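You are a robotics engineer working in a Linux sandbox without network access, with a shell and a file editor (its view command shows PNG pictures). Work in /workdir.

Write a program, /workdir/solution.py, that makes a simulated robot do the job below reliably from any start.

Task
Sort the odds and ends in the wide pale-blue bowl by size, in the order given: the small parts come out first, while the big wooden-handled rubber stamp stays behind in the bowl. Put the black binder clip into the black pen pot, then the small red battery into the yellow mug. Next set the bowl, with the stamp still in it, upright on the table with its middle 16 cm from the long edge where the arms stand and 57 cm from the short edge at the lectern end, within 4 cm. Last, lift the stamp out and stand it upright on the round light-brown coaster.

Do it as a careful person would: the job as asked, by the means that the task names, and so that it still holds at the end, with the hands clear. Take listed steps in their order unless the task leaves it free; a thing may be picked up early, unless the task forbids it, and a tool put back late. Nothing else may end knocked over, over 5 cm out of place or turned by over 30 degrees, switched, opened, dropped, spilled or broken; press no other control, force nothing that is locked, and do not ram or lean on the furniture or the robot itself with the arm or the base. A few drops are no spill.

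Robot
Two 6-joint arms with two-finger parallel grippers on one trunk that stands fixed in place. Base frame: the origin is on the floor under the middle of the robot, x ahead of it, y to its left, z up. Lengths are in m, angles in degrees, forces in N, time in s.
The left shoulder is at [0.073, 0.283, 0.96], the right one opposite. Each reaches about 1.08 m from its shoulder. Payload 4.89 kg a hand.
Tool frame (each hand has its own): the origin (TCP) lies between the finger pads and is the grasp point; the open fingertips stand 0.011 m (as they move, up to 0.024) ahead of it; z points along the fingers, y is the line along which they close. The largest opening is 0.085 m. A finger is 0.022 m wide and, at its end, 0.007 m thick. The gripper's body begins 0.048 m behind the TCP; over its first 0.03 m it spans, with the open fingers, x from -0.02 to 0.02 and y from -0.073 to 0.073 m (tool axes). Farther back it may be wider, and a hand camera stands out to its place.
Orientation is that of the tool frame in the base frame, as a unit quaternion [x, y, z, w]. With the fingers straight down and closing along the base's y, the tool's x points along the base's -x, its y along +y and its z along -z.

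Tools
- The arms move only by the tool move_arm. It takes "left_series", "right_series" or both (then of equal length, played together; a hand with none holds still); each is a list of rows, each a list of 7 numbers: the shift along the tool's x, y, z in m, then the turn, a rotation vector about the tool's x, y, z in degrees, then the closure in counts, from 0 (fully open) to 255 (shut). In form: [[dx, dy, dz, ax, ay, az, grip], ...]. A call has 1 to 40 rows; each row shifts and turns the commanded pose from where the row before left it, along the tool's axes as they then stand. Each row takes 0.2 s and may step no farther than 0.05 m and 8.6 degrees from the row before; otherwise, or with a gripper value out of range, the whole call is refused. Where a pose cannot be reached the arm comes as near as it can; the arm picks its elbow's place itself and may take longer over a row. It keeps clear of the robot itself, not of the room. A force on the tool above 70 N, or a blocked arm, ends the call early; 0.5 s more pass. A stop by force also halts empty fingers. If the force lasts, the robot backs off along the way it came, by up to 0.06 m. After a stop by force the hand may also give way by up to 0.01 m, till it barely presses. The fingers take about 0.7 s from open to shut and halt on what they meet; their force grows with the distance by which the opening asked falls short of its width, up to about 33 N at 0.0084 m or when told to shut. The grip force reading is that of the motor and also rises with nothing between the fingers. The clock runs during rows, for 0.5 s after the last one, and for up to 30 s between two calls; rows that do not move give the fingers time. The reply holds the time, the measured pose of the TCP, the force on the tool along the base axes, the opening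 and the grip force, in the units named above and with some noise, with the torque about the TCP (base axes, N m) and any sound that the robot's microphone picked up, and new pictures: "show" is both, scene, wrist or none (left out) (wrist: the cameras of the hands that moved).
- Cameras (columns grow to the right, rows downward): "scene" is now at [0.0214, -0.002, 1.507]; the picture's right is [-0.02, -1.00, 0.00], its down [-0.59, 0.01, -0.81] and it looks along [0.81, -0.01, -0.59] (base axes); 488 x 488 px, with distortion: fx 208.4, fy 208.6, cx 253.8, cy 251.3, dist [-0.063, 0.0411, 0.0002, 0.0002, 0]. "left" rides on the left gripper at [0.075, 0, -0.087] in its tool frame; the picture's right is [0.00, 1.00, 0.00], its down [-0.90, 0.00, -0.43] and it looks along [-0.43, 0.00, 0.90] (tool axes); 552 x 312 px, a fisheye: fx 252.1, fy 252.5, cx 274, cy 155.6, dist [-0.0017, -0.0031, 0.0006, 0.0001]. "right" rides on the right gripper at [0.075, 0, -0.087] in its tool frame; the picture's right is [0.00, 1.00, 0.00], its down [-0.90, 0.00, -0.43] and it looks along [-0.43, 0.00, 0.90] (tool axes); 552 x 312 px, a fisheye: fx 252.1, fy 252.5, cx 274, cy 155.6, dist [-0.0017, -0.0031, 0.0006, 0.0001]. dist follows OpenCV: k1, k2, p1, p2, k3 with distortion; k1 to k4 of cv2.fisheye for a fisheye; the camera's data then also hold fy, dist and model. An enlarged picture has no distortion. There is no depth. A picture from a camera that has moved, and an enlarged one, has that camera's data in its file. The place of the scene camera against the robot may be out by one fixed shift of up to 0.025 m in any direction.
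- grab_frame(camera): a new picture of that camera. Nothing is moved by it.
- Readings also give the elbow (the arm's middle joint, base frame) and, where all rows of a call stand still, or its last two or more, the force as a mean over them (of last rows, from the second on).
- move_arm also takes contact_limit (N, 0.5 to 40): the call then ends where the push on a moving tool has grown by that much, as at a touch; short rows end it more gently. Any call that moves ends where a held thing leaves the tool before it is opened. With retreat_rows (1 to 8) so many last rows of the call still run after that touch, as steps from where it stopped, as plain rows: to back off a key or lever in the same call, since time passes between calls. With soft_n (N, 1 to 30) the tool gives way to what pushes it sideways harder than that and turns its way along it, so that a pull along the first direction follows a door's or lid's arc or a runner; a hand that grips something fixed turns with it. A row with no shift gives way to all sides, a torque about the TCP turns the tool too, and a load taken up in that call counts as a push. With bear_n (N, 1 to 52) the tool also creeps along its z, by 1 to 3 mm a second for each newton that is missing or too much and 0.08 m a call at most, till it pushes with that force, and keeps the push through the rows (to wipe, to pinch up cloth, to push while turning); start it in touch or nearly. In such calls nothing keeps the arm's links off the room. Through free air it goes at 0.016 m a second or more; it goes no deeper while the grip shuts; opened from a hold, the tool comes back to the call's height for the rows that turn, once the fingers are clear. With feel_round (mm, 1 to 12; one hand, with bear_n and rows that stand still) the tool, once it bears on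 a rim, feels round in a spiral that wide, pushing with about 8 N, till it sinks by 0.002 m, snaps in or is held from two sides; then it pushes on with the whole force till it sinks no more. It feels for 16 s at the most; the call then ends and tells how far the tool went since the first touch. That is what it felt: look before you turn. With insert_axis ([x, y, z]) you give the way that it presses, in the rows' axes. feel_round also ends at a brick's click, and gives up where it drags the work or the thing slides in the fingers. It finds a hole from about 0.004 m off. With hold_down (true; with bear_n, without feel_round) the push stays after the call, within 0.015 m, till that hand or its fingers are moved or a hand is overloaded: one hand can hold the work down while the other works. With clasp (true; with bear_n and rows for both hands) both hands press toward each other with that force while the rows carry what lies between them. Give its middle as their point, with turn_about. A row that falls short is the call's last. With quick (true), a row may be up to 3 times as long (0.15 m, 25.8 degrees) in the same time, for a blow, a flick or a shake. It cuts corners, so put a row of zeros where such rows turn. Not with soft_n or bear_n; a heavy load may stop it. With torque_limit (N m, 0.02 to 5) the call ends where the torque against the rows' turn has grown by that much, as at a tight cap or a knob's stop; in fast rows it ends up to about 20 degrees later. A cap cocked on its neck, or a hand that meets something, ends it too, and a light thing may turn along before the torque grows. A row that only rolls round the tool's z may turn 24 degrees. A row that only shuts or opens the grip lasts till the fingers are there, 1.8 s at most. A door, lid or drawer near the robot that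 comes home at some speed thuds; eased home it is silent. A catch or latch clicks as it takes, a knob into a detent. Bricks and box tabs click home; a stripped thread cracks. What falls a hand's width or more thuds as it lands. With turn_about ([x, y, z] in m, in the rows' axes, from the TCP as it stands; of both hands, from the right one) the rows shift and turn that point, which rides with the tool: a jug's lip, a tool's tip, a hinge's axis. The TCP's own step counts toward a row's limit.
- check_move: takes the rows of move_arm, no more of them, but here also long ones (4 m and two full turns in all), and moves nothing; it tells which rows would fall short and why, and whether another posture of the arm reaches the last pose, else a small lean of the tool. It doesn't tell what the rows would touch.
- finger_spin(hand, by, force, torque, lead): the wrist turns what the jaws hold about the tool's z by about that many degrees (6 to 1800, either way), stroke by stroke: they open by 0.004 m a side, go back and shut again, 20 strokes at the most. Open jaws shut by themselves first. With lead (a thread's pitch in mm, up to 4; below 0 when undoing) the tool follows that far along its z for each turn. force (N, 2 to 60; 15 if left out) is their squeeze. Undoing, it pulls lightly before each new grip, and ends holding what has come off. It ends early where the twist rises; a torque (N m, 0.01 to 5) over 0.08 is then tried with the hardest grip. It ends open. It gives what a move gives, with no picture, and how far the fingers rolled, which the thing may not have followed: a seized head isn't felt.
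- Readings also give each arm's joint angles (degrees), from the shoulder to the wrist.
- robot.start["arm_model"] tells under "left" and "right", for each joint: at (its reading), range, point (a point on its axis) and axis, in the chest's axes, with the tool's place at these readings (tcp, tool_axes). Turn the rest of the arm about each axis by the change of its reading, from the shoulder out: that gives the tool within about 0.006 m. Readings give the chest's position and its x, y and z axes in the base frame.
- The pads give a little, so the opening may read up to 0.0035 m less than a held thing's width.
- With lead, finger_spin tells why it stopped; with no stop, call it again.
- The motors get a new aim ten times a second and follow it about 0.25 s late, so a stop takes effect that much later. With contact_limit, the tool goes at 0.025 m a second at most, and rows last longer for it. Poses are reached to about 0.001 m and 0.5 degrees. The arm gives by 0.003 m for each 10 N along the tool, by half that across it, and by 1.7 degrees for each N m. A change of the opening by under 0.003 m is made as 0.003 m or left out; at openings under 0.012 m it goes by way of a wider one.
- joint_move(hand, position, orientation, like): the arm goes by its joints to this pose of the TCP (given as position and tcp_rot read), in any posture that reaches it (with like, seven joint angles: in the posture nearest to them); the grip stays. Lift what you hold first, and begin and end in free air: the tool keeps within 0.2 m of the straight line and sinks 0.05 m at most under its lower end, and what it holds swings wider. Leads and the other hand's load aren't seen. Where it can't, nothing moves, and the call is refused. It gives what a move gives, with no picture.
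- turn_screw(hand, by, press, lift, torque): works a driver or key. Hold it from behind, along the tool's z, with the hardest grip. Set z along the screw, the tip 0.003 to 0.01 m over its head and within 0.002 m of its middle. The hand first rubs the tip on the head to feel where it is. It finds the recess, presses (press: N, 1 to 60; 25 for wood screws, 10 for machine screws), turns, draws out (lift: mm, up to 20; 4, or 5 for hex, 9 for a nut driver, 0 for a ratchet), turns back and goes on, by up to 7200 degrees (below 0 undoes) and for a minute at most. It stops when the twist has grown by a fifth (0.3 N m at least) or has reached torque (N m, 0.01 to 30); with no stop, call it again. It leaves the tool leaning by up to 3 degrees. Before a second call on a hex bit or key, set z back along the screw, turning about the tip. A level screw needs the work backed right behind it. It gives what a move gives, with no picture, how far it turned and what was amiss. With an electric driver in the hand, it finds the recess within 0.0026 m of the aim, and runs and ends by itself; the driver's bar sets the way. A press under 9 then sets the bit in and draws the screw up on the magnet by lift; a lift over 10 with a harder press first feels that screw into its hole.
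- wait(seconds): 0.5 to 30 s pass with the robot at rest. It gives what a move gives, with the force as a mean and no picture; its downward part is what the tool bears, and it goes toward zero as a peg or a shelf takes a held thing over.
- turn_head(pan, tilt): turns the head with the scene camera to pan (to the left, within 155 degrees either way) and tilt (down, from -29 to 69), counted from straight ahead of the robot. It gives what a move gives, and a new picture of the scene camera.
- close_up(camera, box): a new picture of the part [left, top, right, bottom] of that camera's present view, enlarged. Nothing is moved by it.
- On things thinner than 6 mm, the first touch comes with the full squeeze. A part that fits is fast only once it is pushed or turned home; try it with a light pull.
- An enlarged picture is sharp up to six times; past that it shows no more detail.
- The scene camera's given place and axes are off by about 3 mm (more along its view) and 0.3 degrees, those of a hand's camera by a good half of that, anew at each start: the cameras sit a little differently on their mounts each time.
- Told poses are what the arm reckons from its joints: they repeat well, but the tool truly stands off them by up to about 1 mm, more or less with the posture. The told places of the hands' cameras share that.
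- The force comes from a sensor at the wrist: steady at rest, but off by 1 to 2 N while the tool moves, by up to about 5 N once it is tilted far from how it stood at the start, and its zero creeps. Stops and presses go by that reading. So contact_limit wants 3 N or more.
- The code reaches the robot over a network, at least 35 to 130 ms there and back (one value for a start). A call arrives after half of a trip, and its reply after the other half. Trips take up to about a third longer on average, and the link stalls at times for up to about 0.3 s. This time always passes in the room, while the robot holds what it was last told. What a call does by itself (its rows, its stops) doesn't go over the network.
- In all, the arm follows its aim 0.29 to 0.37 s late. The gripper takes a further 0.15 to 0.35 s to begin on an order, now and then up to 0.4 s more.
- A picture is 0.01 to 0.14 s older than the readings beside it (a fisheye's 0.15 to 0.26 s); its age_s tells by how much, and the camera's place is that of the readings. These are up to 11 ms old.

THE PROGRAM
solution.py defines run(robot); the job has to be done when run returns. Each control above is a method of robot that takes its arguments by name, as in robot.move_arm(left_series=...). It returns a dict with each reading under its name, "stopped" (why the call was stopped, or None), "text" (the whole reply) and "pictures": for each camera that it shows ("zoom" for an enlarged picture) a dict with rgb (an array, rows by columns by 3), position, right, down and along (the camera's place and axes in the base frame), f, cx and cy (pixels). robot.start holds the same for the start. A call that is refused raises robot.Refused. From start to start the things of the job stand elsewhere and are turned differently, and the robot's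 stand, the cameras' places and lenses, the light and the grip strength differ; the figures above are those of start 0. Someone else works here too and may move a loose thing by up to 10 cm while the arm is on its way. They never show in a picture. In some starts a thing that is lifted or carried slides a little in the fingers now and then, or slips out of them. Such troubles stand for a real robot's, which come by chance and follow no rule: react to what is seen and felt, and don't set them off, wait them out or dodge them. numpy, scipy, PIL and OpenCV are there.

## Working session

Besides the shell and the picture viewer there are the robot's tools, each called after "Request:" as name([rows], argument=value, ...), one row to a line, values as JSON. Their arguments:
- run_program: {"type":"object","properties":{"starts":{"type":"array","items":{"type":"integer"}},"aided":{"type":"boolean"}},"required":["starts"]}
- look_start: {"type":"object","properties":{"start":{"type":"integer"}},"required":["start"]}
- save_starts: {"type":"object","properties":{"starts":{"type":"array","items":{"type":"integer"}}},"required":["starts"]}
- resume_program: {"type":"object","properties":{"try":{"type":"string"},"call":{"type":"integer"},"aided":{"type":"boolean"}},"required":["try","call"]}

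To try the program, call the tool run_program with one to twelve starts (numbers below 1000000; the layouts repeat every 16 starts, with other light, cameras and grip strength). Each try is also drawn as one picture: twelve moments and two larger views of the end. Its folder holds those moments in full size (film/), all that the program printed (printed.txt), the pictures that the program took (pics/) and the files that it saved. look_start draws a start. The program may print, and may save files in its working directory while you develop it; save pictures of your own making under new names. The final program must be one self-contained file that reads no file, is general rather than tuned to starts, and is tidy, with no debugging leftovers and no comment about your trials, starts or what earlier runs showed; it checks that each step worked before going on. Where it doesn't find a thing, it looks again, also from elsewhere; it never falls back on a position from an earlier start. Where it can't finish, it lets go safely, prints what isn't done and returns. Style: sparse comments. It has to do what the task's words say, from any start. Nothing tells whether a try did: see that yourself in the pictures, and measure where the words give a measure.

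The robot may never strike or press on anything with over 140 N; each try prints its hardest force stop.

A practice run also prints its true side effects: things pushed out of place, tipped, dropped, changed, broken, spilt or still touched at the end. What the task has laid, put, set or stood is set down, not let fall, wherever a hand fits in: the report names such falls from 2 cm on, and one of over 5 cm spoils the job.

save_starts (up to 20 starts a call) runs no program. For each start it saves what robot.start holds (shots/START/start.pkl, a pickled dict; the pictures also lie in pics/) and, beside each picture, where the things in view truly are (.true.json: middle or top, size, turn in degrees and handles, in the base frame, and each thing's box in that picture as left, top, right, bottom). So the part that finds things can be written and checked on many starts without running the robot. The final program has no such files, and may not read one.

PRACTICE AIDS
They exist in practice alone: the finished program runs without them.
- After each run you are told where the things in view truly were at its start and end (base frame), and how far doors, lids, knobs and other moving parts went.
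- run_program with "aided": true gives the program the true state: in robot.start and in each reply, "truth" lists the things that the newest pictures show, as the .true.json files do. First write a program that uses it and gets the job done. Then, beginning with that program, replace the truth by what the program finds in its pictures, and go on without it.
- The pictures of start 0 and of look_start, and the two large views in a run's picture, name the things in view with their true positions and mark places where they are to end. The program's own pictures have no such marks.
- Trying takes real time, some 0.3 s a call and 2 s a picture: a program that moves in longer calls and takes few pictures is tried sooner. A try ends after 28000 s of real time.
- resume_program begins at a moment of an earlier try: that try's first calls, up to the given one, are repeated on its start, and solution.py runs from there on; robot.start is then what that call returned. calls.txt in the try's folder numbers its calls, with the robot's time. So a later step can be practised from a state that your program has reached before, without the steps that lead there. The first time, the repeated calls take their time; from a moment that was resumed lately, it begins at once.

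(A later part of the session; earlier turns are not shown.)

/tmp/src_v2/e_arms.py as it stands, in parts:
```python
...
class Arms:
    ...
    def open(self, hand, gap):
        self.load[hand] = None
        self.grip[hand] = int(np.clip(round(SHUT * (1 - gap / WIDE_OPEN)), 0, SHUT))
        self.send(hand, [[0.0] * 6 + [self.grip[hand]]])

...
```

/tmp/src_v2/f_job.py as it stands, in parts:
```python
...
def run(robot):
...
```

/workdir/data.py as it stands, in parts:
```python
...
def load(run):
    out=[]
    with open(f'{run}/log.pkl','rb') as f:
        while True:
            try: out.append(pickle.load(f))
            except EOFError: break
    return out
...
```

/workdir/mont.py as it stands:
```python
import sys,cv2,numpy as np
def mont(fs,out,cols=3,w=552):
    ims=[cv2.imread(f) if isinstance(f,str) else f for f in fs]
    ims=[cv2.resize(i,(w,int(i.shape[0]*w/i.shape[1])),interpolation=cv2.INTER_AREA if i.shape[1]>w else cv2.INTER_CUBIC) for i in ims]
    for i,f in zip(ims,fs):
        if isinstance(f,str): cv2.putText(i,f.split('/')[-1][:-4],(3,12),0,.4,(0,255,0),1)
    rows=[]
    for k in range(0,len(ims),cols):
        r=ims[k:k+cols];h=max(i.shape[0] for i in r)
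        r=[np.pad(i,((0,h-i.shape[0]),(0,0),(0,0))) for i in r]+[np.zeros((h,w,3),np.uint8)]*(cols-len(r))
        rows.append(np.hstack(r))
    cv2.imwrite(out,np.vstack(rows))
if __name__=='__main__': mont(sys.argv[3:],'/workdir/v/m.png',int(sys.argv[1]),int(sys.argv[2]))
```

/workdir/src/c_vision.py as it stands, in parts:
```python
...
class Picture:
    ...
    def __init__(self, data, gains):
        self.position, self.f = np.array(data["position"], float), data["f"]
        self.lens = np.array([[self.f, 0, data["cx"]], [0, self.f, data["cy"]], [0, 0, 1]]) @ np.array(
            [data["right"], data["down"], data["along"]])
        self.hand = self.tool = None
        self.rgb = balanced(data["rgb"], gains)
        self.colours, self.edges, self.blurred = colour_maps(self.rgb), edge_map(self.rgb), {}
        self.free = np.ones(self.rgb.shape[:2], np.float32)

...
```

Request:
run_program(starts=[124,125,126,127,128,129,130,131,132,133,134,135])

```text
start 124: the program ran to its end; ended at 253 s after 106 calls; force stops 0; side effects: none; picture: runs/033_start124/film.png
truly, at the start (base frame, m): binder clip middle [0.8, 0.088, 0.762], turned -1.0 degrees; pen pot middle [0.846, 0.479, 0.799], turned 35.0 degrees; rechargeable cell middle [0.791, 0.034, 0.761], turned 0.0 degrees; mug middle [0.743, -0.118, 0.797], turned 120.0 degrees; rinsing bowl middle [0.8, 0.05, 0.783], turned 0.0 degrees; meeting table top [0.89, -0.192, 0.75], turned 0.0 degrees; rubber stamp middle [0.831, 0.045, 0.792], turned 0.0 degrees; coaster middle [0.982, 0.14, 0.753], turned -126.0 degrees; water glass middle [0.66, 0.48, 0.81], turned 0.0 degrees
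truly, at the end (base frame, m): binder clip middle [0.837, 0.485, 0.762], turned 31.0 degrees; pen pot middle [0.842, 0.478, 0.799], turned 36.0 degrees; mug middle [0.744, -0.118, 0.797], turned 119.0 degrees; rinsing bowl middle [0.684, 0.262, 0.783], turned 2.0 degrees; meeting table top [0.89, -0.192, 0.75], turned 0.0 degrees; rubber stamp middle [0.982, 0.139, 0.794], turned 4.0 degrees; coaster middle [0.982, 0.14, 0.753], turned -126.0 degrees; water glass middle [0.66, 0.48, 0.81], turned 0.0 degrees; agenda middle [0.66, 0.632, 0.75], its own corners [[0.562, 0.549, 0.751], [0.771, 0.567, 0.75], [0.758, 0.715, 0.75], [0.549, 0.697, 0.75]], 100% lying open
truly, parts that move: phone stopwatch key slides from 0 (shut) to 1 (open) mm: -0 at the start, -0 to -0 on the way, -0 at the end; speech length dial turns from 0 (shut) to 180 (open) degrees: 0 at the start, 0 to 0 on the way, 0 at the end; start and stop key slides from 0 (shut) to 2 (open) mm: -0 at the start, -0 to -0 on the way, -0 at the end
All done.

start 125: the program ran to its end; ended at 253 s after 106 calls; force stops 0; side effects: none; picture: runs/033_start125/film.png
truly, at the start (base frame, m): binder clip middle [0.8, 0.088, 0.762], turned -1.0 degrees; pen pot middle [0.891, 0.395, 0.799], turned -112.0 degrees; rechargeable cell middle [0.791, 0.034, 0.761], turned 0.0 degrees; mug middle [0.732, -0.161, 0.797], turned 18.0 degrees; rinsing bowl middle [0.8, 0.05, 0.783], turned 0.0 degrees; meeting table top [0.89, -0.192, 0.75], turned 0.0 degrees; rubber stamp middle [0.831, 0.045, 0.792], turned 0.0 degrees; coaster middle [0.987, 0.168, 0.753], turned -97.0 degrees; water glass middle [0.66, 0.48, 0.81], turned 0.0 degrees; tall glass middle [0.88, -0.2, 0.825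], turned 0.0 degrees
truly, at the end (base frame, m): binder clip middle [0.891, 0.399, 0.762], turned 42.0 degrees; pen pot middle [0.891, 0.395, 0.799], turned -112.0 degrees; rechargeable cell middle [0.704, -0.162, 0.764], turned 142.0 degrees; mug middle [0.732, -0.162, 0.797], turned 18.0 degrees; rinsing bowl middle [0.693, 0.26, 0.783], turned -3.0 degrees; meeting table top [0.89, -0.192, 0.75], turned 0.0 degrees; rubber stamp middle [0.988, 0.17, 0.794], turned 1.0 degrees; coaster middle [0.987, 0.168, 0.753], turned -97.0 degrees; water glass middle [0.66, 0.48, 0.81], turned 0.0 degrees; agenda middle [0.66, 0.632, 0.75], its own corners [[0.562, 0.549, 0.751], [0.771, 0.567, 0.75], [0.758, 0.715, 0.75], [0.549, 0.697, 0.75]], 100% lying open
truly, parts that move: phone stopwatch key slides from 0 (shut) to 1 (open) mm: -0 at the start, -0 to -0 on the way, -0 at the end; speech length dial turns from 0 (shut) to 180 (open) degrees: 0 at the start, 0 to 0 on the way, 0 at the end; start and stop key slides from 0 (shut) to 2 (open) mm: -0 at the start, -0 to -0 on the way, -0 at the end; reset key slides from 0 (shut) to 2 (open) mm: -0 at the start, -0 to -0 on the way, -0 at the end; timer power switch slides from 0 (shut) to 12 (open) mm: 0 at the start, 0 to 0 on the way, 0 at the end
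All done.

start 126: the program ran to its end; ended at 255 s after 106 calls; force stops 0; side effects: none; picture: runs/033_start126/film.png
truly, at the start (base frame, m): binder clip middle [0.85, 0.038, 0.762], turned -1.0 degrees; pen pot middle [0.822, 0.39, 0.799], turned 33.0 degrees; rechargeable cell middle [0.841, -0.016, 0.761], turned 0.0 degrees; mug middle [0.756, -0.377, 0.797], turned 97.0 degrees; rinsing bowl middle [0.85, 0.0, 0.783], turned 0.0 degrees; meeting table top [0.94, -0.243, 0.75], turned 0.0 degrees; rubber stamp middle [0.881, -0.005, 0.792], turned 0.0 degrees; coaster middle [0.982, 0.171, 0.753], turned -40.0 degrees; water glass middle [0.71, 0.43, 0.81], turned 0.0 degrees; tall glass middle [0.93, -0.25, 0.825], turned 0.0 degrees
truly, at the end (base frame, m): binder clip middle [0.818, 0.397, 0.762], turned 31.0 degrees; pen pot middle [0.823, 0.39, 0.799], turned 34.0 degrees; mug middle [0.756, -0.377, 0.797], turned 97.0 degrees; rinsing bowl middle [0.741, 0.215, 0.783], turned 0.0 degrees; meeting table top [0.94, -0.243, 0.75], turned 0.0 degrees; rubber stamp middle [0.981, 0.171, 0.794], turned -35.0 degrees; coaster middle [0.982, 0.171, 0.753], turned -40.0 degrees; water glass middle [0.71, 0.43, 0.81], turned 0.0 degrees
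truly, parts that move: phone stopwatch key slides from 0 (shut) to 1 (open) mm: -0 at the start, -0 to -0 on the way, -0 at the end; speech length dial turns from 0 (shut) to 180 (open) degrees: 0 at the start, 0 to 0 on the way, 0 at the end; start and stop key slides from 0 (shut) to 2 (open) mm: -0 at the start, -0 to -0 on the way, -0 at the end; reset key slides from 0 (shut) to 2 (open) mm: -0 at the start, -0 to -0 on the way, -0 at the end; timer power switch slides from 0 (shut) to 12 (open) mm: 0 at the start, 0 to 0 on the way, 0 at the end
All done.

start 127: the program ran to its end; ended at 253 s after 107 calls; force stops 0; side effects: none; picture: runs/033_start127/film.png
truly, at the start (base frame, m): binder clip middle [0.8, 0.088, 0.762], turned -1.0 degrees; pen pot middle [0.804, 0.435, 0.799], turned -146.0 degrees; rechargeable cell middle [0.791, 0.034, 0.761], turned 0.0 degrees; mug middle [0.581, -0.283, 0.797], turned -159.0 degrees; rinsing bowl middle [0.8, 0.05, 0.783], turned 0.0 degrees; meeting table top [0.89, -0.192, 0.75], turned 0.0 degrees; rubber stamp middle [0.831, 0.045, 0.792], turned 0.0 degrees; coaster middle [0.98, 0.197, 0.753], turned -59.0 degrees; water glass middle [0.66, 0.48, 0.81], turned 0.0 degrees; tall glass middle [0.88, -0.2, 0.825], turned 0.0 degrees
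truly, at the end (base frame, m): binder clip middle [0.801, 0.439, 0.762], turned 39.0 degrees; pen pot middle [0.804, 0.435, 0.799], turned -146.0 degrees; rechargeable cell middle [0.589, -0.27, 0.764], turned 140.0 degrees; mug middle [0.581, -0.283, 0.797], turned -159.0 degrees; rinsing bowl middle [0.694, 0.26, 0.783], turned -4.0 degrees; meeting table top [0.89, -0.192, 0.75], turned 0.0 degrees; rubber stamp middle [0.98, 0.198, 0.794], turned -10.0 degrees; coaster middle [0.98, 0.197, 0.753], turned -59.0 degrees; water glass middle [0.66, 0.48, 0.81], turned 0.0 degrees; agenda middle [0.66, 0.632, 0.75], its own corners [[0.562, 0.549, 0.751], [0.771, 0.567, 0.75], [0.758, 0.715, 0.75], [0.549, 0.697, 0.75]], 100% lying open
truly, parts that move: phone stopwatch key slides from 0 (shut) to 1 (open) mm: -0 at the start, -0 to -0 on the way, -0 at the end; speech length dial turns from 0 (shut) to 180 (open) degrees: 0 at the start, 0 to 0 on the way, 0 at the end; start and stop key slides from 0 (shut) to 2 (open) mm: -0 at the start, -0 to -0 on the way, -0 at the end
All done.

start 128: the program ran to its end; ended at 244 s after 105 calls; force stops 0; side effects: none; picture: runs/033_start128/film.png
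truly, at the start (base frame, m): binder clip middle [0.85, 0.038, 0.762], turned -1.0 degrees; pen pot middle [0.936, 0.173, 0.799], turned -68.0 degrees; rechargeable cell middle [0.841, -0.016, 0.761], turned 0.0 degrees; mug middle [0.743, -0.335, 0.797], turned -32.0 degrees; rinsing bowl middle [0.85, 0.0, 0.783], turned 0.0 degrees; meeting table top [0.94, -0.243, 0.75], turned 0.0 degrees; rubber stamp middle [0.881, -0.005, 0.792], turned 0.0 degrees; coaster middle [1.028, 0.041, 0.753], turned -114.0 degrees; tall glass middle [0.93, -0.25, 0.825], turned 0.0 degrees; water glass middle [0.71, 0.43, 0.81], turned 0.0 degrees; orange-ringed microphone middle [0.9, -0.487, 0.772], turned 90.0 degrees
truly, at the end (base frame, m): binder clip middle [0.933, 0.17, 0.762], turned 50.0 degrees; pen pot middle [0.936, 0.173, 0.799], turned -68.0 degrees; mug middle [0.743, -0.335, 0.797], turned -32.0 degrees; rinsing bowl middle [0.735, 0.212, 0.783], turned 2.0 degrees; meeting table top [0.94, -0.243, 0.75], turned 0.0 degrees; rubber stamp middle [1.025, 0.041, 0.794], turned 110.0 degrees; coaster middle [1.028, 0.041, 0.753], turned -114.0 degrees; water glass middle [0.71, 0.43, 0.81], turned 0.0 degrees
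truly, parts that move: phone stopwatch key slides from 0 (shut) to 1 (open) mm: -0 at the start, -0 to -0 on the way, -0 at the end; speech length dial turns from 0 (shut) to 180 (open) degrees: 0 at the start, 0 to 0 on the way, 0 at the end; start and stop key slides from 0 (shut) to 2 (open) mm: -0 at the start, -0 to -0 on the way, -0 at the end; timer power switch slides from 0 (shut) to 12 (open) mm: 0 at the start, 0 to 0 on the way, 0 at the end; reset key slides from 0 (shut) to 2 (open) mm: -0 at the start, -0 to -0 on the way, -0 at the end
All done.

start 129: the program ran to its end; ended at 256 s after 113 calls; force stops 0; side effects: none; picture: runs/033_start129/film.png
truly, at the start (base frame, m): binder clip middle [0.85, 0.038, 0.762], turned -1.0 degrees; pen pot middle [0.936, 0.223, 0.799], turned -140.0 degrees; rechargeable cell middle [0.841, -0.016, 0.761], turned 0.0 degrees; mug middle [0.777, -0.301, 0.797], turned -142.0 degrees; rinsing bowl middle [0.85, 0.0, 0.783], turned 0.0 degrees; meeting table top [0.94, -0.243, 0.75], turned 0.0 degrees; rubber stamp middle [0.881, -0.005, 0.792], turned 0.0 degrees; coaster middle [1.032, 0.036, 0.753], turned 173.0 degrees; water glass middle [0.71, 0.43, 0.81], turned 0.0 degrees
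truly, at the end (base frame, m): binder clip middle [0.929, 0.229, 0.762], turned 30.0 degrees; pen pot middle [0.936, 0.223, 0.799], turned -140.0 degrees; mug middle [0.777, -0.301, 0.797], turned -142.0 degrees; rinsing bowl middle [0.739, 0.213, 0.783], turned -2.0 degrees; meeting table top [0.94, -0.243, 0.75], turned 0.0 degrees; rubber stamp middle [1.034, 0.034, 0.794], turned 100.0 degrees; coaster middle [1.032, 0.036, 0.753], turned 173.0 degrees; water glass middle [0.71, 0.43, 0.81], turned 0.0 degrees
truly, parts that move: phone stopwatch key slides from 0 (shut) to 1 (open) mm: -0 at the start, -0 to -0 on the way, -0 at the end; speech length dial turns from 0 (shut) to 180 (open) degrees: 0 at the start, 0 to 0 on the way, 0 at the end; timer power switch slides from 0 (shut) to 12 (open) mm: 0 at the start, 0 to 0 on the way, 0 at the end
All done.

start 130: the program ran to its end; ended at 245 s after 105 calls; force stops 0; side effects: none; picture: runs/033_start130/film.png
truly, at the start (base frame, m): binder clip middle [0.8, 0.088, 0.762], turned -1.0 degrees; pen pot middle [0.968, 0.235, 0.799], turned -48.0 degrees; rechargeable cell middle [0.791, 0.034, 0.761], turned 0.0 degrees; mug middle [0.644, -0.323, 0.797], turned -44.0 degrees; rinsing bowl middle [0.8, 0.05, 0.783], turned 0.0 degrees; meeting table top [0.89, -0.192, 0.75], turned 0.0 degrees; rubber stamp middle [0.831, 0.045, 0.792], turned 0.0 degrees; coaster middle [0.97, 0.101, 0.753], turned 71.0 degrees; water glass middle [0.66, 0.48, 0.81], turned 0.0 degrees; sugar sachet middle [0.815, 0.575, 0.752], turned -35.0 degrees; agenda middle [0.66, 0.632, 0.75], its own corners [[0.562, 0.549, 0.751], [0.771, 0.567, 0.75], [0.758, 0.715, 0.75], [0.549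, 0.697, 0.75]], 100% lying open
truly, at the end (base frame, m): binder clip middle [0.964, 0.244, 0.762], turned 29.0 degrees; pen pot middle [0.968, 0.236, 0.799], turned -48.0 degrees; rechargeable cell middle [0.634, -0.308, 0.764], turned -29.0 degrees; mug middle [0.644, -0.324, 0.797], turned -44.0 degrees; rinsing bowl middle [0.695, 0.261, 0.783], turned -5.0 degrees; meeting table top [0.89, -0.192, 0.75], turned 0.0 degrees; rubber stamp middle [0.97, 0.101, 0.794], turned 0.0 degrees; coaster middle [0.97, 0.101, 0.753], turned 71.0 degrees; water glass middle [0.66, 0.48, 0.81], turned 0.0 degrees; agenda middle [0.66, 0.632, 0.75], its own corners [[0.562, 0.549, 0.751], [0.771, 0.567, 0.75], [0.758, 0.715, 0.75], [0.549, 0.697, 0.75]], 100% lying open
truly, parts that move: phone stopwatch key slides from 0 (shut) to 1 (open) mm: -0 at the start, -0 to -0 on the way, -0 at the end; speech length dial turns from 0 (shut) to 180 (open) degrees: 0 at the start, 0 to 0 on the way, 0 at the end; start and stop key slides from 0 (shut) to 2 (open) mm: -0 at the start, -0 to -0 on the way, -0 at the end; timer power switch slides from 0 (shut) to 12 (open) mm: 0 at the start, 0 to 0 on the way, 0 at the end; reset key slides from 0 (shut) to 2 (open) mm: -0 at the start, -0 to -0 on the way, -0 at the end
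All done.

start 131: the program ran to its end; ended at 244 s after 108 calls; force stops 0; side effects: none; picture: runs/033_start131/film.png
truly, at the start (base frame, m): binder clip middle [0.75, 0.138, 0.762], turned -1.0 degrees; pen pot middle [0.837, 0.418, 0.799], turned 93.0 degrees; rechargeable cell middle [0.741, 0.084, 0.761], turned 0.0 degrees; mug middle [0.669, -0.093, 0.797], turned -98.0 degrees; rinsing bowl middle [0.75, 0.1, 0.783], turned 0.0 degrees; meeting table top [0.84, -0.143, 0.75], turned 0.0 degrees; rubber stamp middle [0.781, 0.095, 0.792], turned 0.0 degrees; coaster middle [0.931, 0.188, 0.753], turned -173.0 degrees; tall glass middle [0.83, -0.15, 0.825], turned 0.0 degrees; water glass middle [0.61, 0.53, 0.81], turned 0.0 degrees; timer power switch middle [0.941, -0.184, 0.775], slid to 0.0 (shut 0.0, open 0.012); orange-ringed microphone middle [0.8, -0.387, 0.772], turned 90.0 degrees
truly, at the end (base frame, m): binder clip middle [0.846, 0.424, 0.762], turned 19.0 degrees; pen pot middle [0.836, 0.418, 0.799], turned 93.0 degrees; rechargeable cell middle [0.662, -0.075, 0.764], turned -31.0 degrees; mug middle [0.669, -0.093, 0.797], turned -98.0 degrees; rinsing bowl middle [0.64, 0.314, 0.783], turned 1.0 degrees; meeting table top [0.84, -0.143, 0.75], turned 0.0 degrees; rubber stamp middle [0.932, 0.188, 0.794], turned 0.0 degrees; coaster middle [0.931, 0.188, 0.753], turned -173.0 degrees; water glass middle [0.61, 0.53, 0.81], turned 0.0 degrees; bell plunger middle [0.6, -0.75, 0.809], slid to -0.0 (shut 0.0, open 0.006); agenda middle [0.61, 0.682, 0.75], its own corners [[0.512, 0.599, 0.751], [0.721, 0.617, 0.75], [0.708, 0.765, 0.75], [0.499, 0.747, 0.75]], 100% lying open
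truly, parts that move: timer power switch slides from 0 (shut) to 12 (open) mm: 0 at the start, 0 to 0 on the way, 0 at the end; bell plunger slides from 0 (shut) to 6 (open) mm: -0 at the start, -0 to -0 on the way, -0 at the end; phone stopwatch key slides from 0 (shut) to 1 (open) mm: -0 at the start, -0 to -0 on the way, -0 at the end; speech length dial turns from 0 (shut) to 180 (open) degrees: 0 at the start, 0 to 0 on the way, 0 at the end; start and stop key slides from 0 (shut) to 2 (open) mm: -0 at the start, -0 to -0 on the way, -0 at the end; reset key slides from 0 (shut) to 2 (open) mm: -0 at the start, -0 to -0 on the way, -0 at the end
All done.

start 132: the program ran to its end; ended at 255 s after 105 calls; force stops 0; side effects: none; picture: runs/033_start132/film.png
truly, at the start (base frame, m): binder clip middle [0.8, 0.088, 0.762], turned -1.0 degrees; pen pot middle [0.857, 0.442, 0.799], turned -100.0 degrees; rechargeable cell middle [0.791, 0.034, 0.761], turned 0.0 degrees; mug middle [0.643, -0.114, 0.797], turned -145.0 degrees; rinsing bowl middle [0.8, 0.05, 0.783], turned 0.0 degrees; meeting table top [0.89, -0.192, 0.75], turned 0.0 degrees; rubber stamp middle [0.831, 0.045, 0.792], turned 0.0 degrees; coaster middle [0.99, 0.055, 0.753], turned 0.0 degrees; tall glass middle [0.88, -0.2, 0.825], turned 0.0 degrees; water glass middle [0.66, 0.48, 0.81], turned 0.0 degrees; orange-ringed microphone middle [0.85, -0.437, 0.772], turned 90.0 degrees
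truly, at the end (base frame, m): binder clip middle [0.847, 0.442, 0.762], turned 38.0 degrees; pen pot middle [0.856, 0.442, 0.799], turned -101.0 degrees; rechargeable cell middle [0.659, -0.097, 0.764], turned 31.0 degrees; mug middle [0.643, -0.115, 0.797], turned -145.0 degrees; rinsing bowl middle [0.692, 0.255, 0.783], turned -5.0 degrees; meeting table top [0.89, -0.192, 0.75], turned 0.0 degrees; rubber stamp middle [0.99, 0.055, 0.794], turned -20.0 degrees; coaster middle [0.99, 0.055, 0.753], turned 0.0 degrees; water glass middle [0.66, 0.48, 0.81], turned 0.0 degrees; agenda middle [0.66, 0.632, 0.75], its own corners [[0.562, 0.549, 0.751], [0.771, 0.567, 0.75], [0.758, 0.715, 0.75], [0.549, 0.697, 0.75]], 100% lying open
truly, parts that move: phone stopwatch key slides from 0 (shut) to 1 (open) mm: -0 at the start, -0 to -0 on the way, -0 at the end; speech length dial turns from 0 (shut) to 180 (open) degrees: 0 at the start, 0 to 0 on the way, 0 at the end; timer power switch slides from 0 (shut) to 12 (open) mm: 0 at the start, 0 to 0 on the way, 0 at the end; reset key slides from 0 (shut) to 2 (open) mm: -0 at the start, -0 to -0 on the way, -0 at the end; start and stop key slides from 0 (shut) to 2 (open) mm: -0 at the start, -0 to -0 on the way, -0 at the end
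All done.

start 133: the program ran to its end; ended at 236 s after 106 calls; force stops 0; side effects: none; picture: runs/033_start133/film.png
truly, at the start (base frame, m): binder clip middle [0.75, 0.138, 0.762], turned -1.0 degrees; pen pot middle [0.852, 0.378, 0.799], turned -176.0 degrees; rechargeable cell middle [0.741, 0.084, 0.761], turned 0.0 degrees; mug middle [0.535, -0.025, 0.797], turned 114.0 degrees; rinsing bowl middle [0.75, 0.1, 0.783], turned 0.0 degrees; meeting table top [0.84, -0.143, 0.75], turned 0.0 degrees; rubber stamp middle [0.781, 0.095, 0.792], turned 0.0 degrees; coaster middle [0.938, 0.244, 0.753], turned -81.0 degrees; water glass middle [0.61, 0.53, 0.81], turned 0.0 degrees
truly, at the end (base frame, m): binder clip middle [0.846, 0.385, 0.762], turned 18.0 degrees; pen pot middle [0.852, 0.378, 0.799], turned -176.0 degrees; rechargeable cell middle [0.544, -0.037, 0.764], turned -31.0 degrees; mug middle [0.535, -0.025, 0.797], turned 114.0 degrees; rinsing bowl middle [0.646, 0.309, 0.783], turned -4.0 degrees; meeting table top [0.84, -0.143, 0.75], turned 0.0 degrees; rubber stamp middle [0.938, 0.244, 0.794], turned -31.0 degrees; coaster middle [0.938, 0.244, 0.753], turned -81.0 degrees; water glass middle [0.61, 0.53, 0.81], turned 0.0 degrees; bell plunger middle [0.6, -0.75, 0.809], slid to -0.0 (shut 0.0, open 0.006); agenda middle [0.61, 0.682, 0.75], its own corners [[0.512, 0.599, 0.751], [0.721, 0.617, 0.75], [0.708, 0.765, 0.75], [0.499, 0.747, 0.75]], 100% lying open
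truly, parts that move: bell plunger slides from 0 (shut) to 6 (open) mm: -0 at the start, -0 to -0 on the way, -0 at the end; phone stopwatch key slides from 0 (shut) to 1 (open) mm: -0 at the start, -0 to -0 on the way, -0 at the end; speech length dial turns from 0 (shut) to 180 (open) degrees: 0 at the start, 0 to 0 on the way, 0 at the end; start and stop key slides from 0 (shut) to 2 (open) mm: -0 at the start, -0 to -0 on the way, -0 at the end; reset key slides from 0 (shut) to 2 (open) mm: -0 at the start, -0 to -0 on the way, -0 at the end; timer power switch slides from 0 (shut) to 12 (open) mm: 0 at the start, 0 to 0 on the way, 0 at the end
All done.

start 134: the program ran to its end; ended at 251 s after 106 calls; force stops 0; side effects: none; picture: runs/033_start134/film.png
truly, at the start (base frame, m): binder clip middle [0.85, 0.088, 0.762], turned -1.0 degrees; pen pot middle [0.92, 0.419, 0.799], turned 22.0 degrees; rechargeable cell middle [0.841, 0.034, 0.761], turned 0.0 degrees; mug middle [0.634, -0.315, 0.797], turned -11.0 degrees; rinsing bowl middle [0.85, 0.05, 0.783], turned 0.0 degrees; meeting table top [0.94, -0.192, 0.75], turned 0.0 degrees; rubber stamp middle [0.881, 0.045, 0.792], turned 0.0 degrees; coaster middle [1.021, 0.105, 0.753], turned -41.0 degrees
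truly, at the end (base frame, m): binder clip middle [0.924, 0.429, 0.778], turned -18.0 degrees; pen pot middle [0.92, 0.419, 0.799], turned 22.0 degrees; mug middle [0.633, -0.315, 0.797], turned -11.0 degrees; rinsing bowl middle [0.74, 0.266, 0.783], turned -1.0 degrees; meeting table top [0.94, -0.192, 0.75], turned 0.0 degrees; rubber stamp middle [1.022, 0.105, 0.794], turned 19.0 degrees; coaster middle [1.021, 0.105, 0.753], turned -41.0 degrees; water glass middle [0.71, 0.48, 0.81], turned 0.0 degrees
truly, parts that move: phone stopwatch key slides from 0 (shut) to 1 (open) mm: -0 at the start, -0 to -0 on the way, -0 at the end; speech length dial turns from 0 (shut) to 180 (open) degrees: 0 at the start, 0 to 0 on the way, 0 at the end; reset key slides from 0 (shut) to 2 (open) mm: -0 at the start, -0 to -0 on the way, -0 at the end; timer power switch slides from 0 (shut) to 12 (open) mm: 0 at the start, 0 to 0 on the way, 0 at the end; start and stop key slides from 0 (shut) to 2 (open) mm: -0 at the start, -0 to -0 on the way, -0 at the end
All done.

start 135: the program ran to its end; ended at 247 s after 107 calls; force stops 0; side effects: none; picture: runs/033_start135/film.png
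truly, at the start (base frame, m): binder clip middle [0.8, 0.138, 0.762], turned -1.0 degrees; pen pot middle [0.82, 0.5, 0.799], turned -177.0 degrees; rechargeable cell middle [0.791, 0.084, 0.761], turned 0.0 degrees; mug middle [0.646, -0.073, 0.797], turned 50.0 degrees; rinsing bowl middle [0.8, 0.1, 0.783], turned 0.0 degrees; meeting table top [0.89, -0.143, 0.75], turned 0.0 degrees; rubber stamp middle [0.831, 0.095, 0.792], turned 0.0 degrees; coaster middle [0.991, 0.202, 0.753], turned -88.0 degrees; water glass middle [0.66, 0.53, 0.81], turned 0.0 degrees; agenda middle [0.66, 0.682, 0.75], its own corners [[0.562, 0.599, 0.751], [0.771, 0.617, 0.75], [0.758, 0.765, 0.75], [0.549, 0.747, 0.75]], 100% lying open; sugar sachet middle [0.815, 0.625, 0.752], turned -35.0 degrees
truly, at the end (base frame, m): binder clip middle [0.815, 0.506, 0.762], turned 32.0 degrees; pen pot middle [0.82, 0.5, 0.799], turned -177.0 degrees; rechargeable cell middle [0.63, -0.09, 0.764], turned -32.0 degrees; mug middle [0.646, -0.073, 0.797], turned 50.0 degrees; rinsing bowl middle [0.686, 0.315, 0.783], turned 6.0 degrees; meeting table top [0.89, -0.143, 0.75], turned 0.0 degrees; rubber stamp middle [0.991, 0.201, 0.794], turned -1.0 degrees; coaster middle [0.991, 0.202, 0.753], turned -88.0 degrees; water glass middle [0.66, 0.53, 0.81], turned 0.0 degrees
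truly, parts that move: bell plunger slides from 0 (shut) to 6 (open) mm: -0 at the start, -0 to -0 on the way, -0 at the end; phone stopwatch key slides from 0 (shut) to 1 (open) mm: -0 at the start, -0 to -0 on the way, -0 at the end; speech length dial turns from 0 (shut) to 180 (open) degrees: 0 at the start, 0 to 0 on the way, 0 at the end; start and stop key slides from 0 (shut) to 2 (open) mm: -0 at the start, -0 to -0 on the way, -0 at the end; timer power switch slides from 0 (shut) to 12 (open) mm: 0 at the start, 0 to 0 on the way, 0 at the end; reset key slides from 0 (shut) to 2 (open) mm: -0 at the start, -0 to -0 on the way, -0 at the end
All done.
```

```bash
cd /workdir; ls runs/033_start129 runs/033_start129/pics | head -80; sed -n 1,200p runs/033_start129/calls.txt | cut -c1-170
```

```text
runs/033_start129:
calls.txt
film
film.png
pics
printed.txt
solution.py

runs/033_start129/pics:
000_left.json
000_left.png
000_right.json
000_right.png
000_scene.json
000_scene.png
005_zoom.json
005_zoom.png
008_zoom.json
008_zoom.png
010_scene.json
010_scene.png
011_zoom.json
011_zoom.png
012_zoom.json
012_zoom.png
013_zoom.json
013_zoom.png
017_zoom.json
017_zoom.png
019_zoom.json
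019_zoom.png
022_zoom.json
022_zoom.png
025_zoom.json
025_zoom.png
029_zoom.json
029_zoom.png
036_zoom.json
036_zoom.png
044_zoom.json
044_zoom.png
049_zoom.json
049_zoom.png
052_zoom.json
052_zoom.png
054_zoom.json
054_zoom.png
057_zoom.json
057_zoom.png
061_zoom.json
061_zoom.png
068_zoom.json
068_zoom.png
075_zoom.json
075_zoom.png
080_zoom.json
080_zoom.png
083_zoom.json
083_zoom.png
085_zoom.json
085_zoom.png
089_zoom.json
089_zoom.png
101_zoom.json
101_zoom.png
103_zoom.json
103_zoom.png
106_zoom.json
106_zoom.png
108_zoom.json
108_zoom.png
110_zoom.json
110_zoom.png
112_zoom.json
112_zoom.png
116_zoom.json
116_zoom.png
121_zoom.json
121_zoom.png
124_zoom.json
1 3.0 s move_arm
2 6.0 s move_arm
3 9.5 s move_arm
4 9.6 s close_up
5 14.6 s move_arm
6 14.7 s close_up
7 18.5 s move_arm
8 19.7 s turn_head
9 19.8 s close_up
10 20.0 s close_up
11 20.1 s close_up
12 26.2 s move_arm
13 27.4 s move_arm
14 27.5 s close_up
15 29.2 s move_arm
16 29.3 s close_up
17 32.5 s move_arm
18 32.5 s close_up
19 38.4 s move_arm
20 38.5 s close_up
21 45.0 s move_arm
22 49.9 s move_arm
23 49.9 s close_up
24 54.9 s move_arm
25 57.4 s move_arm
26 59.8 s move_arm
27 63.4 s move_arm
28 63.5 s close_up
29 67.1 s move_arm
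30 68.7 s move_arm
31 71.0 s move_arm
32 72.9 s move_arm
33 76.2 s move_arm
34 76.3 s close_up
35 81.2 s move_arm
36 82.5 s move_arm
37 86.6 s move_arm
38 86.7 s close_up
39 88.6 s move_arm
40 88.7 s close_up
41 93.0 s move_arm
42 93.1 s close_up
43 99.6 s move_arm
44 99.7 s close_up
45 104.5 s move_arm
46 109.7 s move_arm
47 109.8 s close_up
48 114.8 s move_arm
49 117.5 s move_arm
50 120.0 s move_arm
51 124.1 s move_arm
52 124.2 s close_up
53 128.7 s move_arm
54 129.9 s move_arm
55 132.4 s move_arm
56 134.1 s move_arm
57 136.0 s move_arm
58 136.1 s close_up
59 140.4 s move_arm
60 141.7 s move_arm
61 145.8 s move_arm
62 145.9 s close_up
63 150.3 s move_arm
64 150.3 s close_up
65 153.4 s move_arm
66 153.5 s close_up
67 156.6 s move_arm
68 160.9 s move_arm
69 161.0 s close_up
70 165.4 s move_arm
71 168.2 s move_arm
72 170.1 s move_arm
73 174.0 s move_arm
74 176.2 s move_arm
75 177.5 s move_arm
76 180.0 s move_arm
77 181.8 s move_arm
78 184.4 s move_arm
79 184.5 s close_up
80 187.0 s move_arm
81 187.0 s close_up
82 193.6 s move_arm
83 193.7 s close_up
84 196.0 s move_arm
85 196.1 s close_up
86 199.6 s move_arm
87 199.7 s close_up
88 202.4 s move_arm
89 202.4 s close_up
90 205.9 s move_arm
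91 210.6 s move_arm
92 210.7 s close_up
93 214.2 s move_arm
94 217.2 s move_arm
95 219.7 s move_arm
96 219.8 s close_up
97 223.2 s move_arm
98 227.7 s move_arm
99 227.8 s close_up
100 230.3 s move_arm
101 231.6 s move_arm
102 233.9 s move_arm
103 235.3 s move_arm
104 237.5 s move_arm
105 237.6 s close_up
106 239.3 s move_arm
107 239.4 s close_up
108 245.0 s move_arm
109 245.1 s close_up
110 249.7 s move_arm
111 249.8 s close_up
112 254.2 s move_arm
113 255.5 s move_arm
```

```bash
cd /workdir && cat runs/033_start129/pics/068_zoom.json | head -c 600; echo; cat > /tmp/mugs.py <<'E'
import glob,json,numpy as np,subprocess
T={124:(.743,-.118),126:(.756,-.377),128:(.743,-.335),129:(.777,-.301),134:(.634,-.315)}
items=[(s,xy) for s,xy in T.items()]+[(134,(.92,.419))]
out=[]
for s,xy in items:
    best=None
    for f in sorted(glob.glob(f'runs/033_start{s}/pics/*_zoom.json')):
        d=json.load(open(f)); p=np.array(d['position']); a=np.array(d['along'])
        v=np.array([*xy,.8])-p
        if p[2]<1.08 and np.hypot(*v[:2])<0.06: best=f
    print(s,best); out.append(best.replace('.json','.png'))
subprocess.run(['python','mont.py','3','1500',*out])
E
PYTHONPATH=.:$PYTHONPATH python /tmp/mugs.py
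```

```text
{"position": [0.7675, -0.3398, 1.0211], "right": [-0.868, 0.4965, -0.0028], "down": [0.4899, 0.8573, 0.1584], "along": [0.081, 0.1361, -0.9873], "f": 535.1, "cx": 271.3, "cy": 216.7, "age_s": 0.255}
124 runs/033_start124/pics/071_zoom.json
126 runs/033_start126/pics/072_zoom.json
128 runs/033_start128/pics/069_zoom.json
129 runs/033_start129/pics/075_zoom.json
134 runs/033_start134/pics/071_zoom.json
134 runs/033_start134/pics/042_zoom.json
```

View /workdir/v/m.png

```text
read_image /workdir/v/m.png failed: ret.returncode=1, ret.stderr=b'convert: the picture is 4500x3000 pixels; each side may be at most 4096\n'
```

```bash
cd /workdir && sed -i "s/'1500'/'480'/" /tmp/mugs.py && PYTHONPATH=.:$PYTHONPATH python /tmp/mugs.py
```

```text
124 runs/033_start124/pics/071_zoom.json
126 runs/033_start126/pics/072_zoom.json
128 runs/033_start128/pics/069_zoom.json
129 runs/033_start129/pics/075_zoom.json
134 runs/033_start134/pics/071_zoom.json
134 runs/033_start134/pics/042_zoom.json
```

View /workdir/v/m.png

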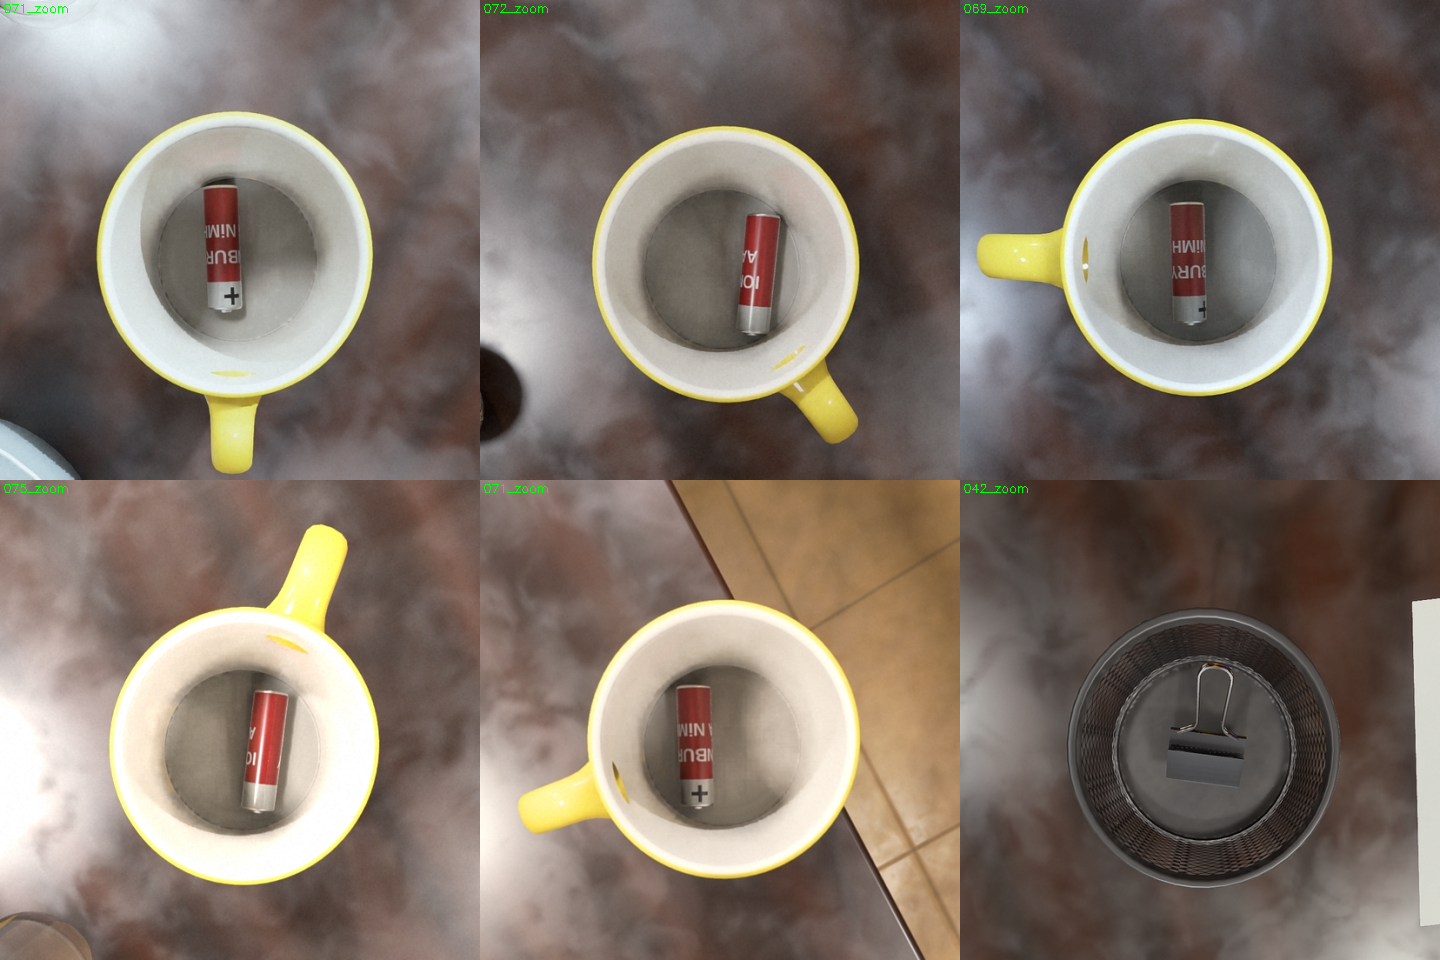

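```bash
cd /workdir && P=runs/033_start129/pics; python mont.py 5 300 $(for n in 017 019 022 025 029 083 085 089 101 103 106 108 110 112 116; do echo $P/${n}_zoom.png; done); ls $P | tail -22 | tr '\n' ' '
```

```text
106_zoom.json 106_zoom.png 108_zoom.json 108_zoom.png 110_zoom.json 110_zoom.png 112_zoom.json 112_zoom.png 116_zoom.json 116_zoom.png 121_zoom.json 121_zoom.png 124_zoom.json 124_zoom.png 131_zoom.json 131_zoom.png 133_zoom.json 133_zoom.png 136_zoom.json 136_zoom.png 138_zoom.json 138_zoom.png 
```

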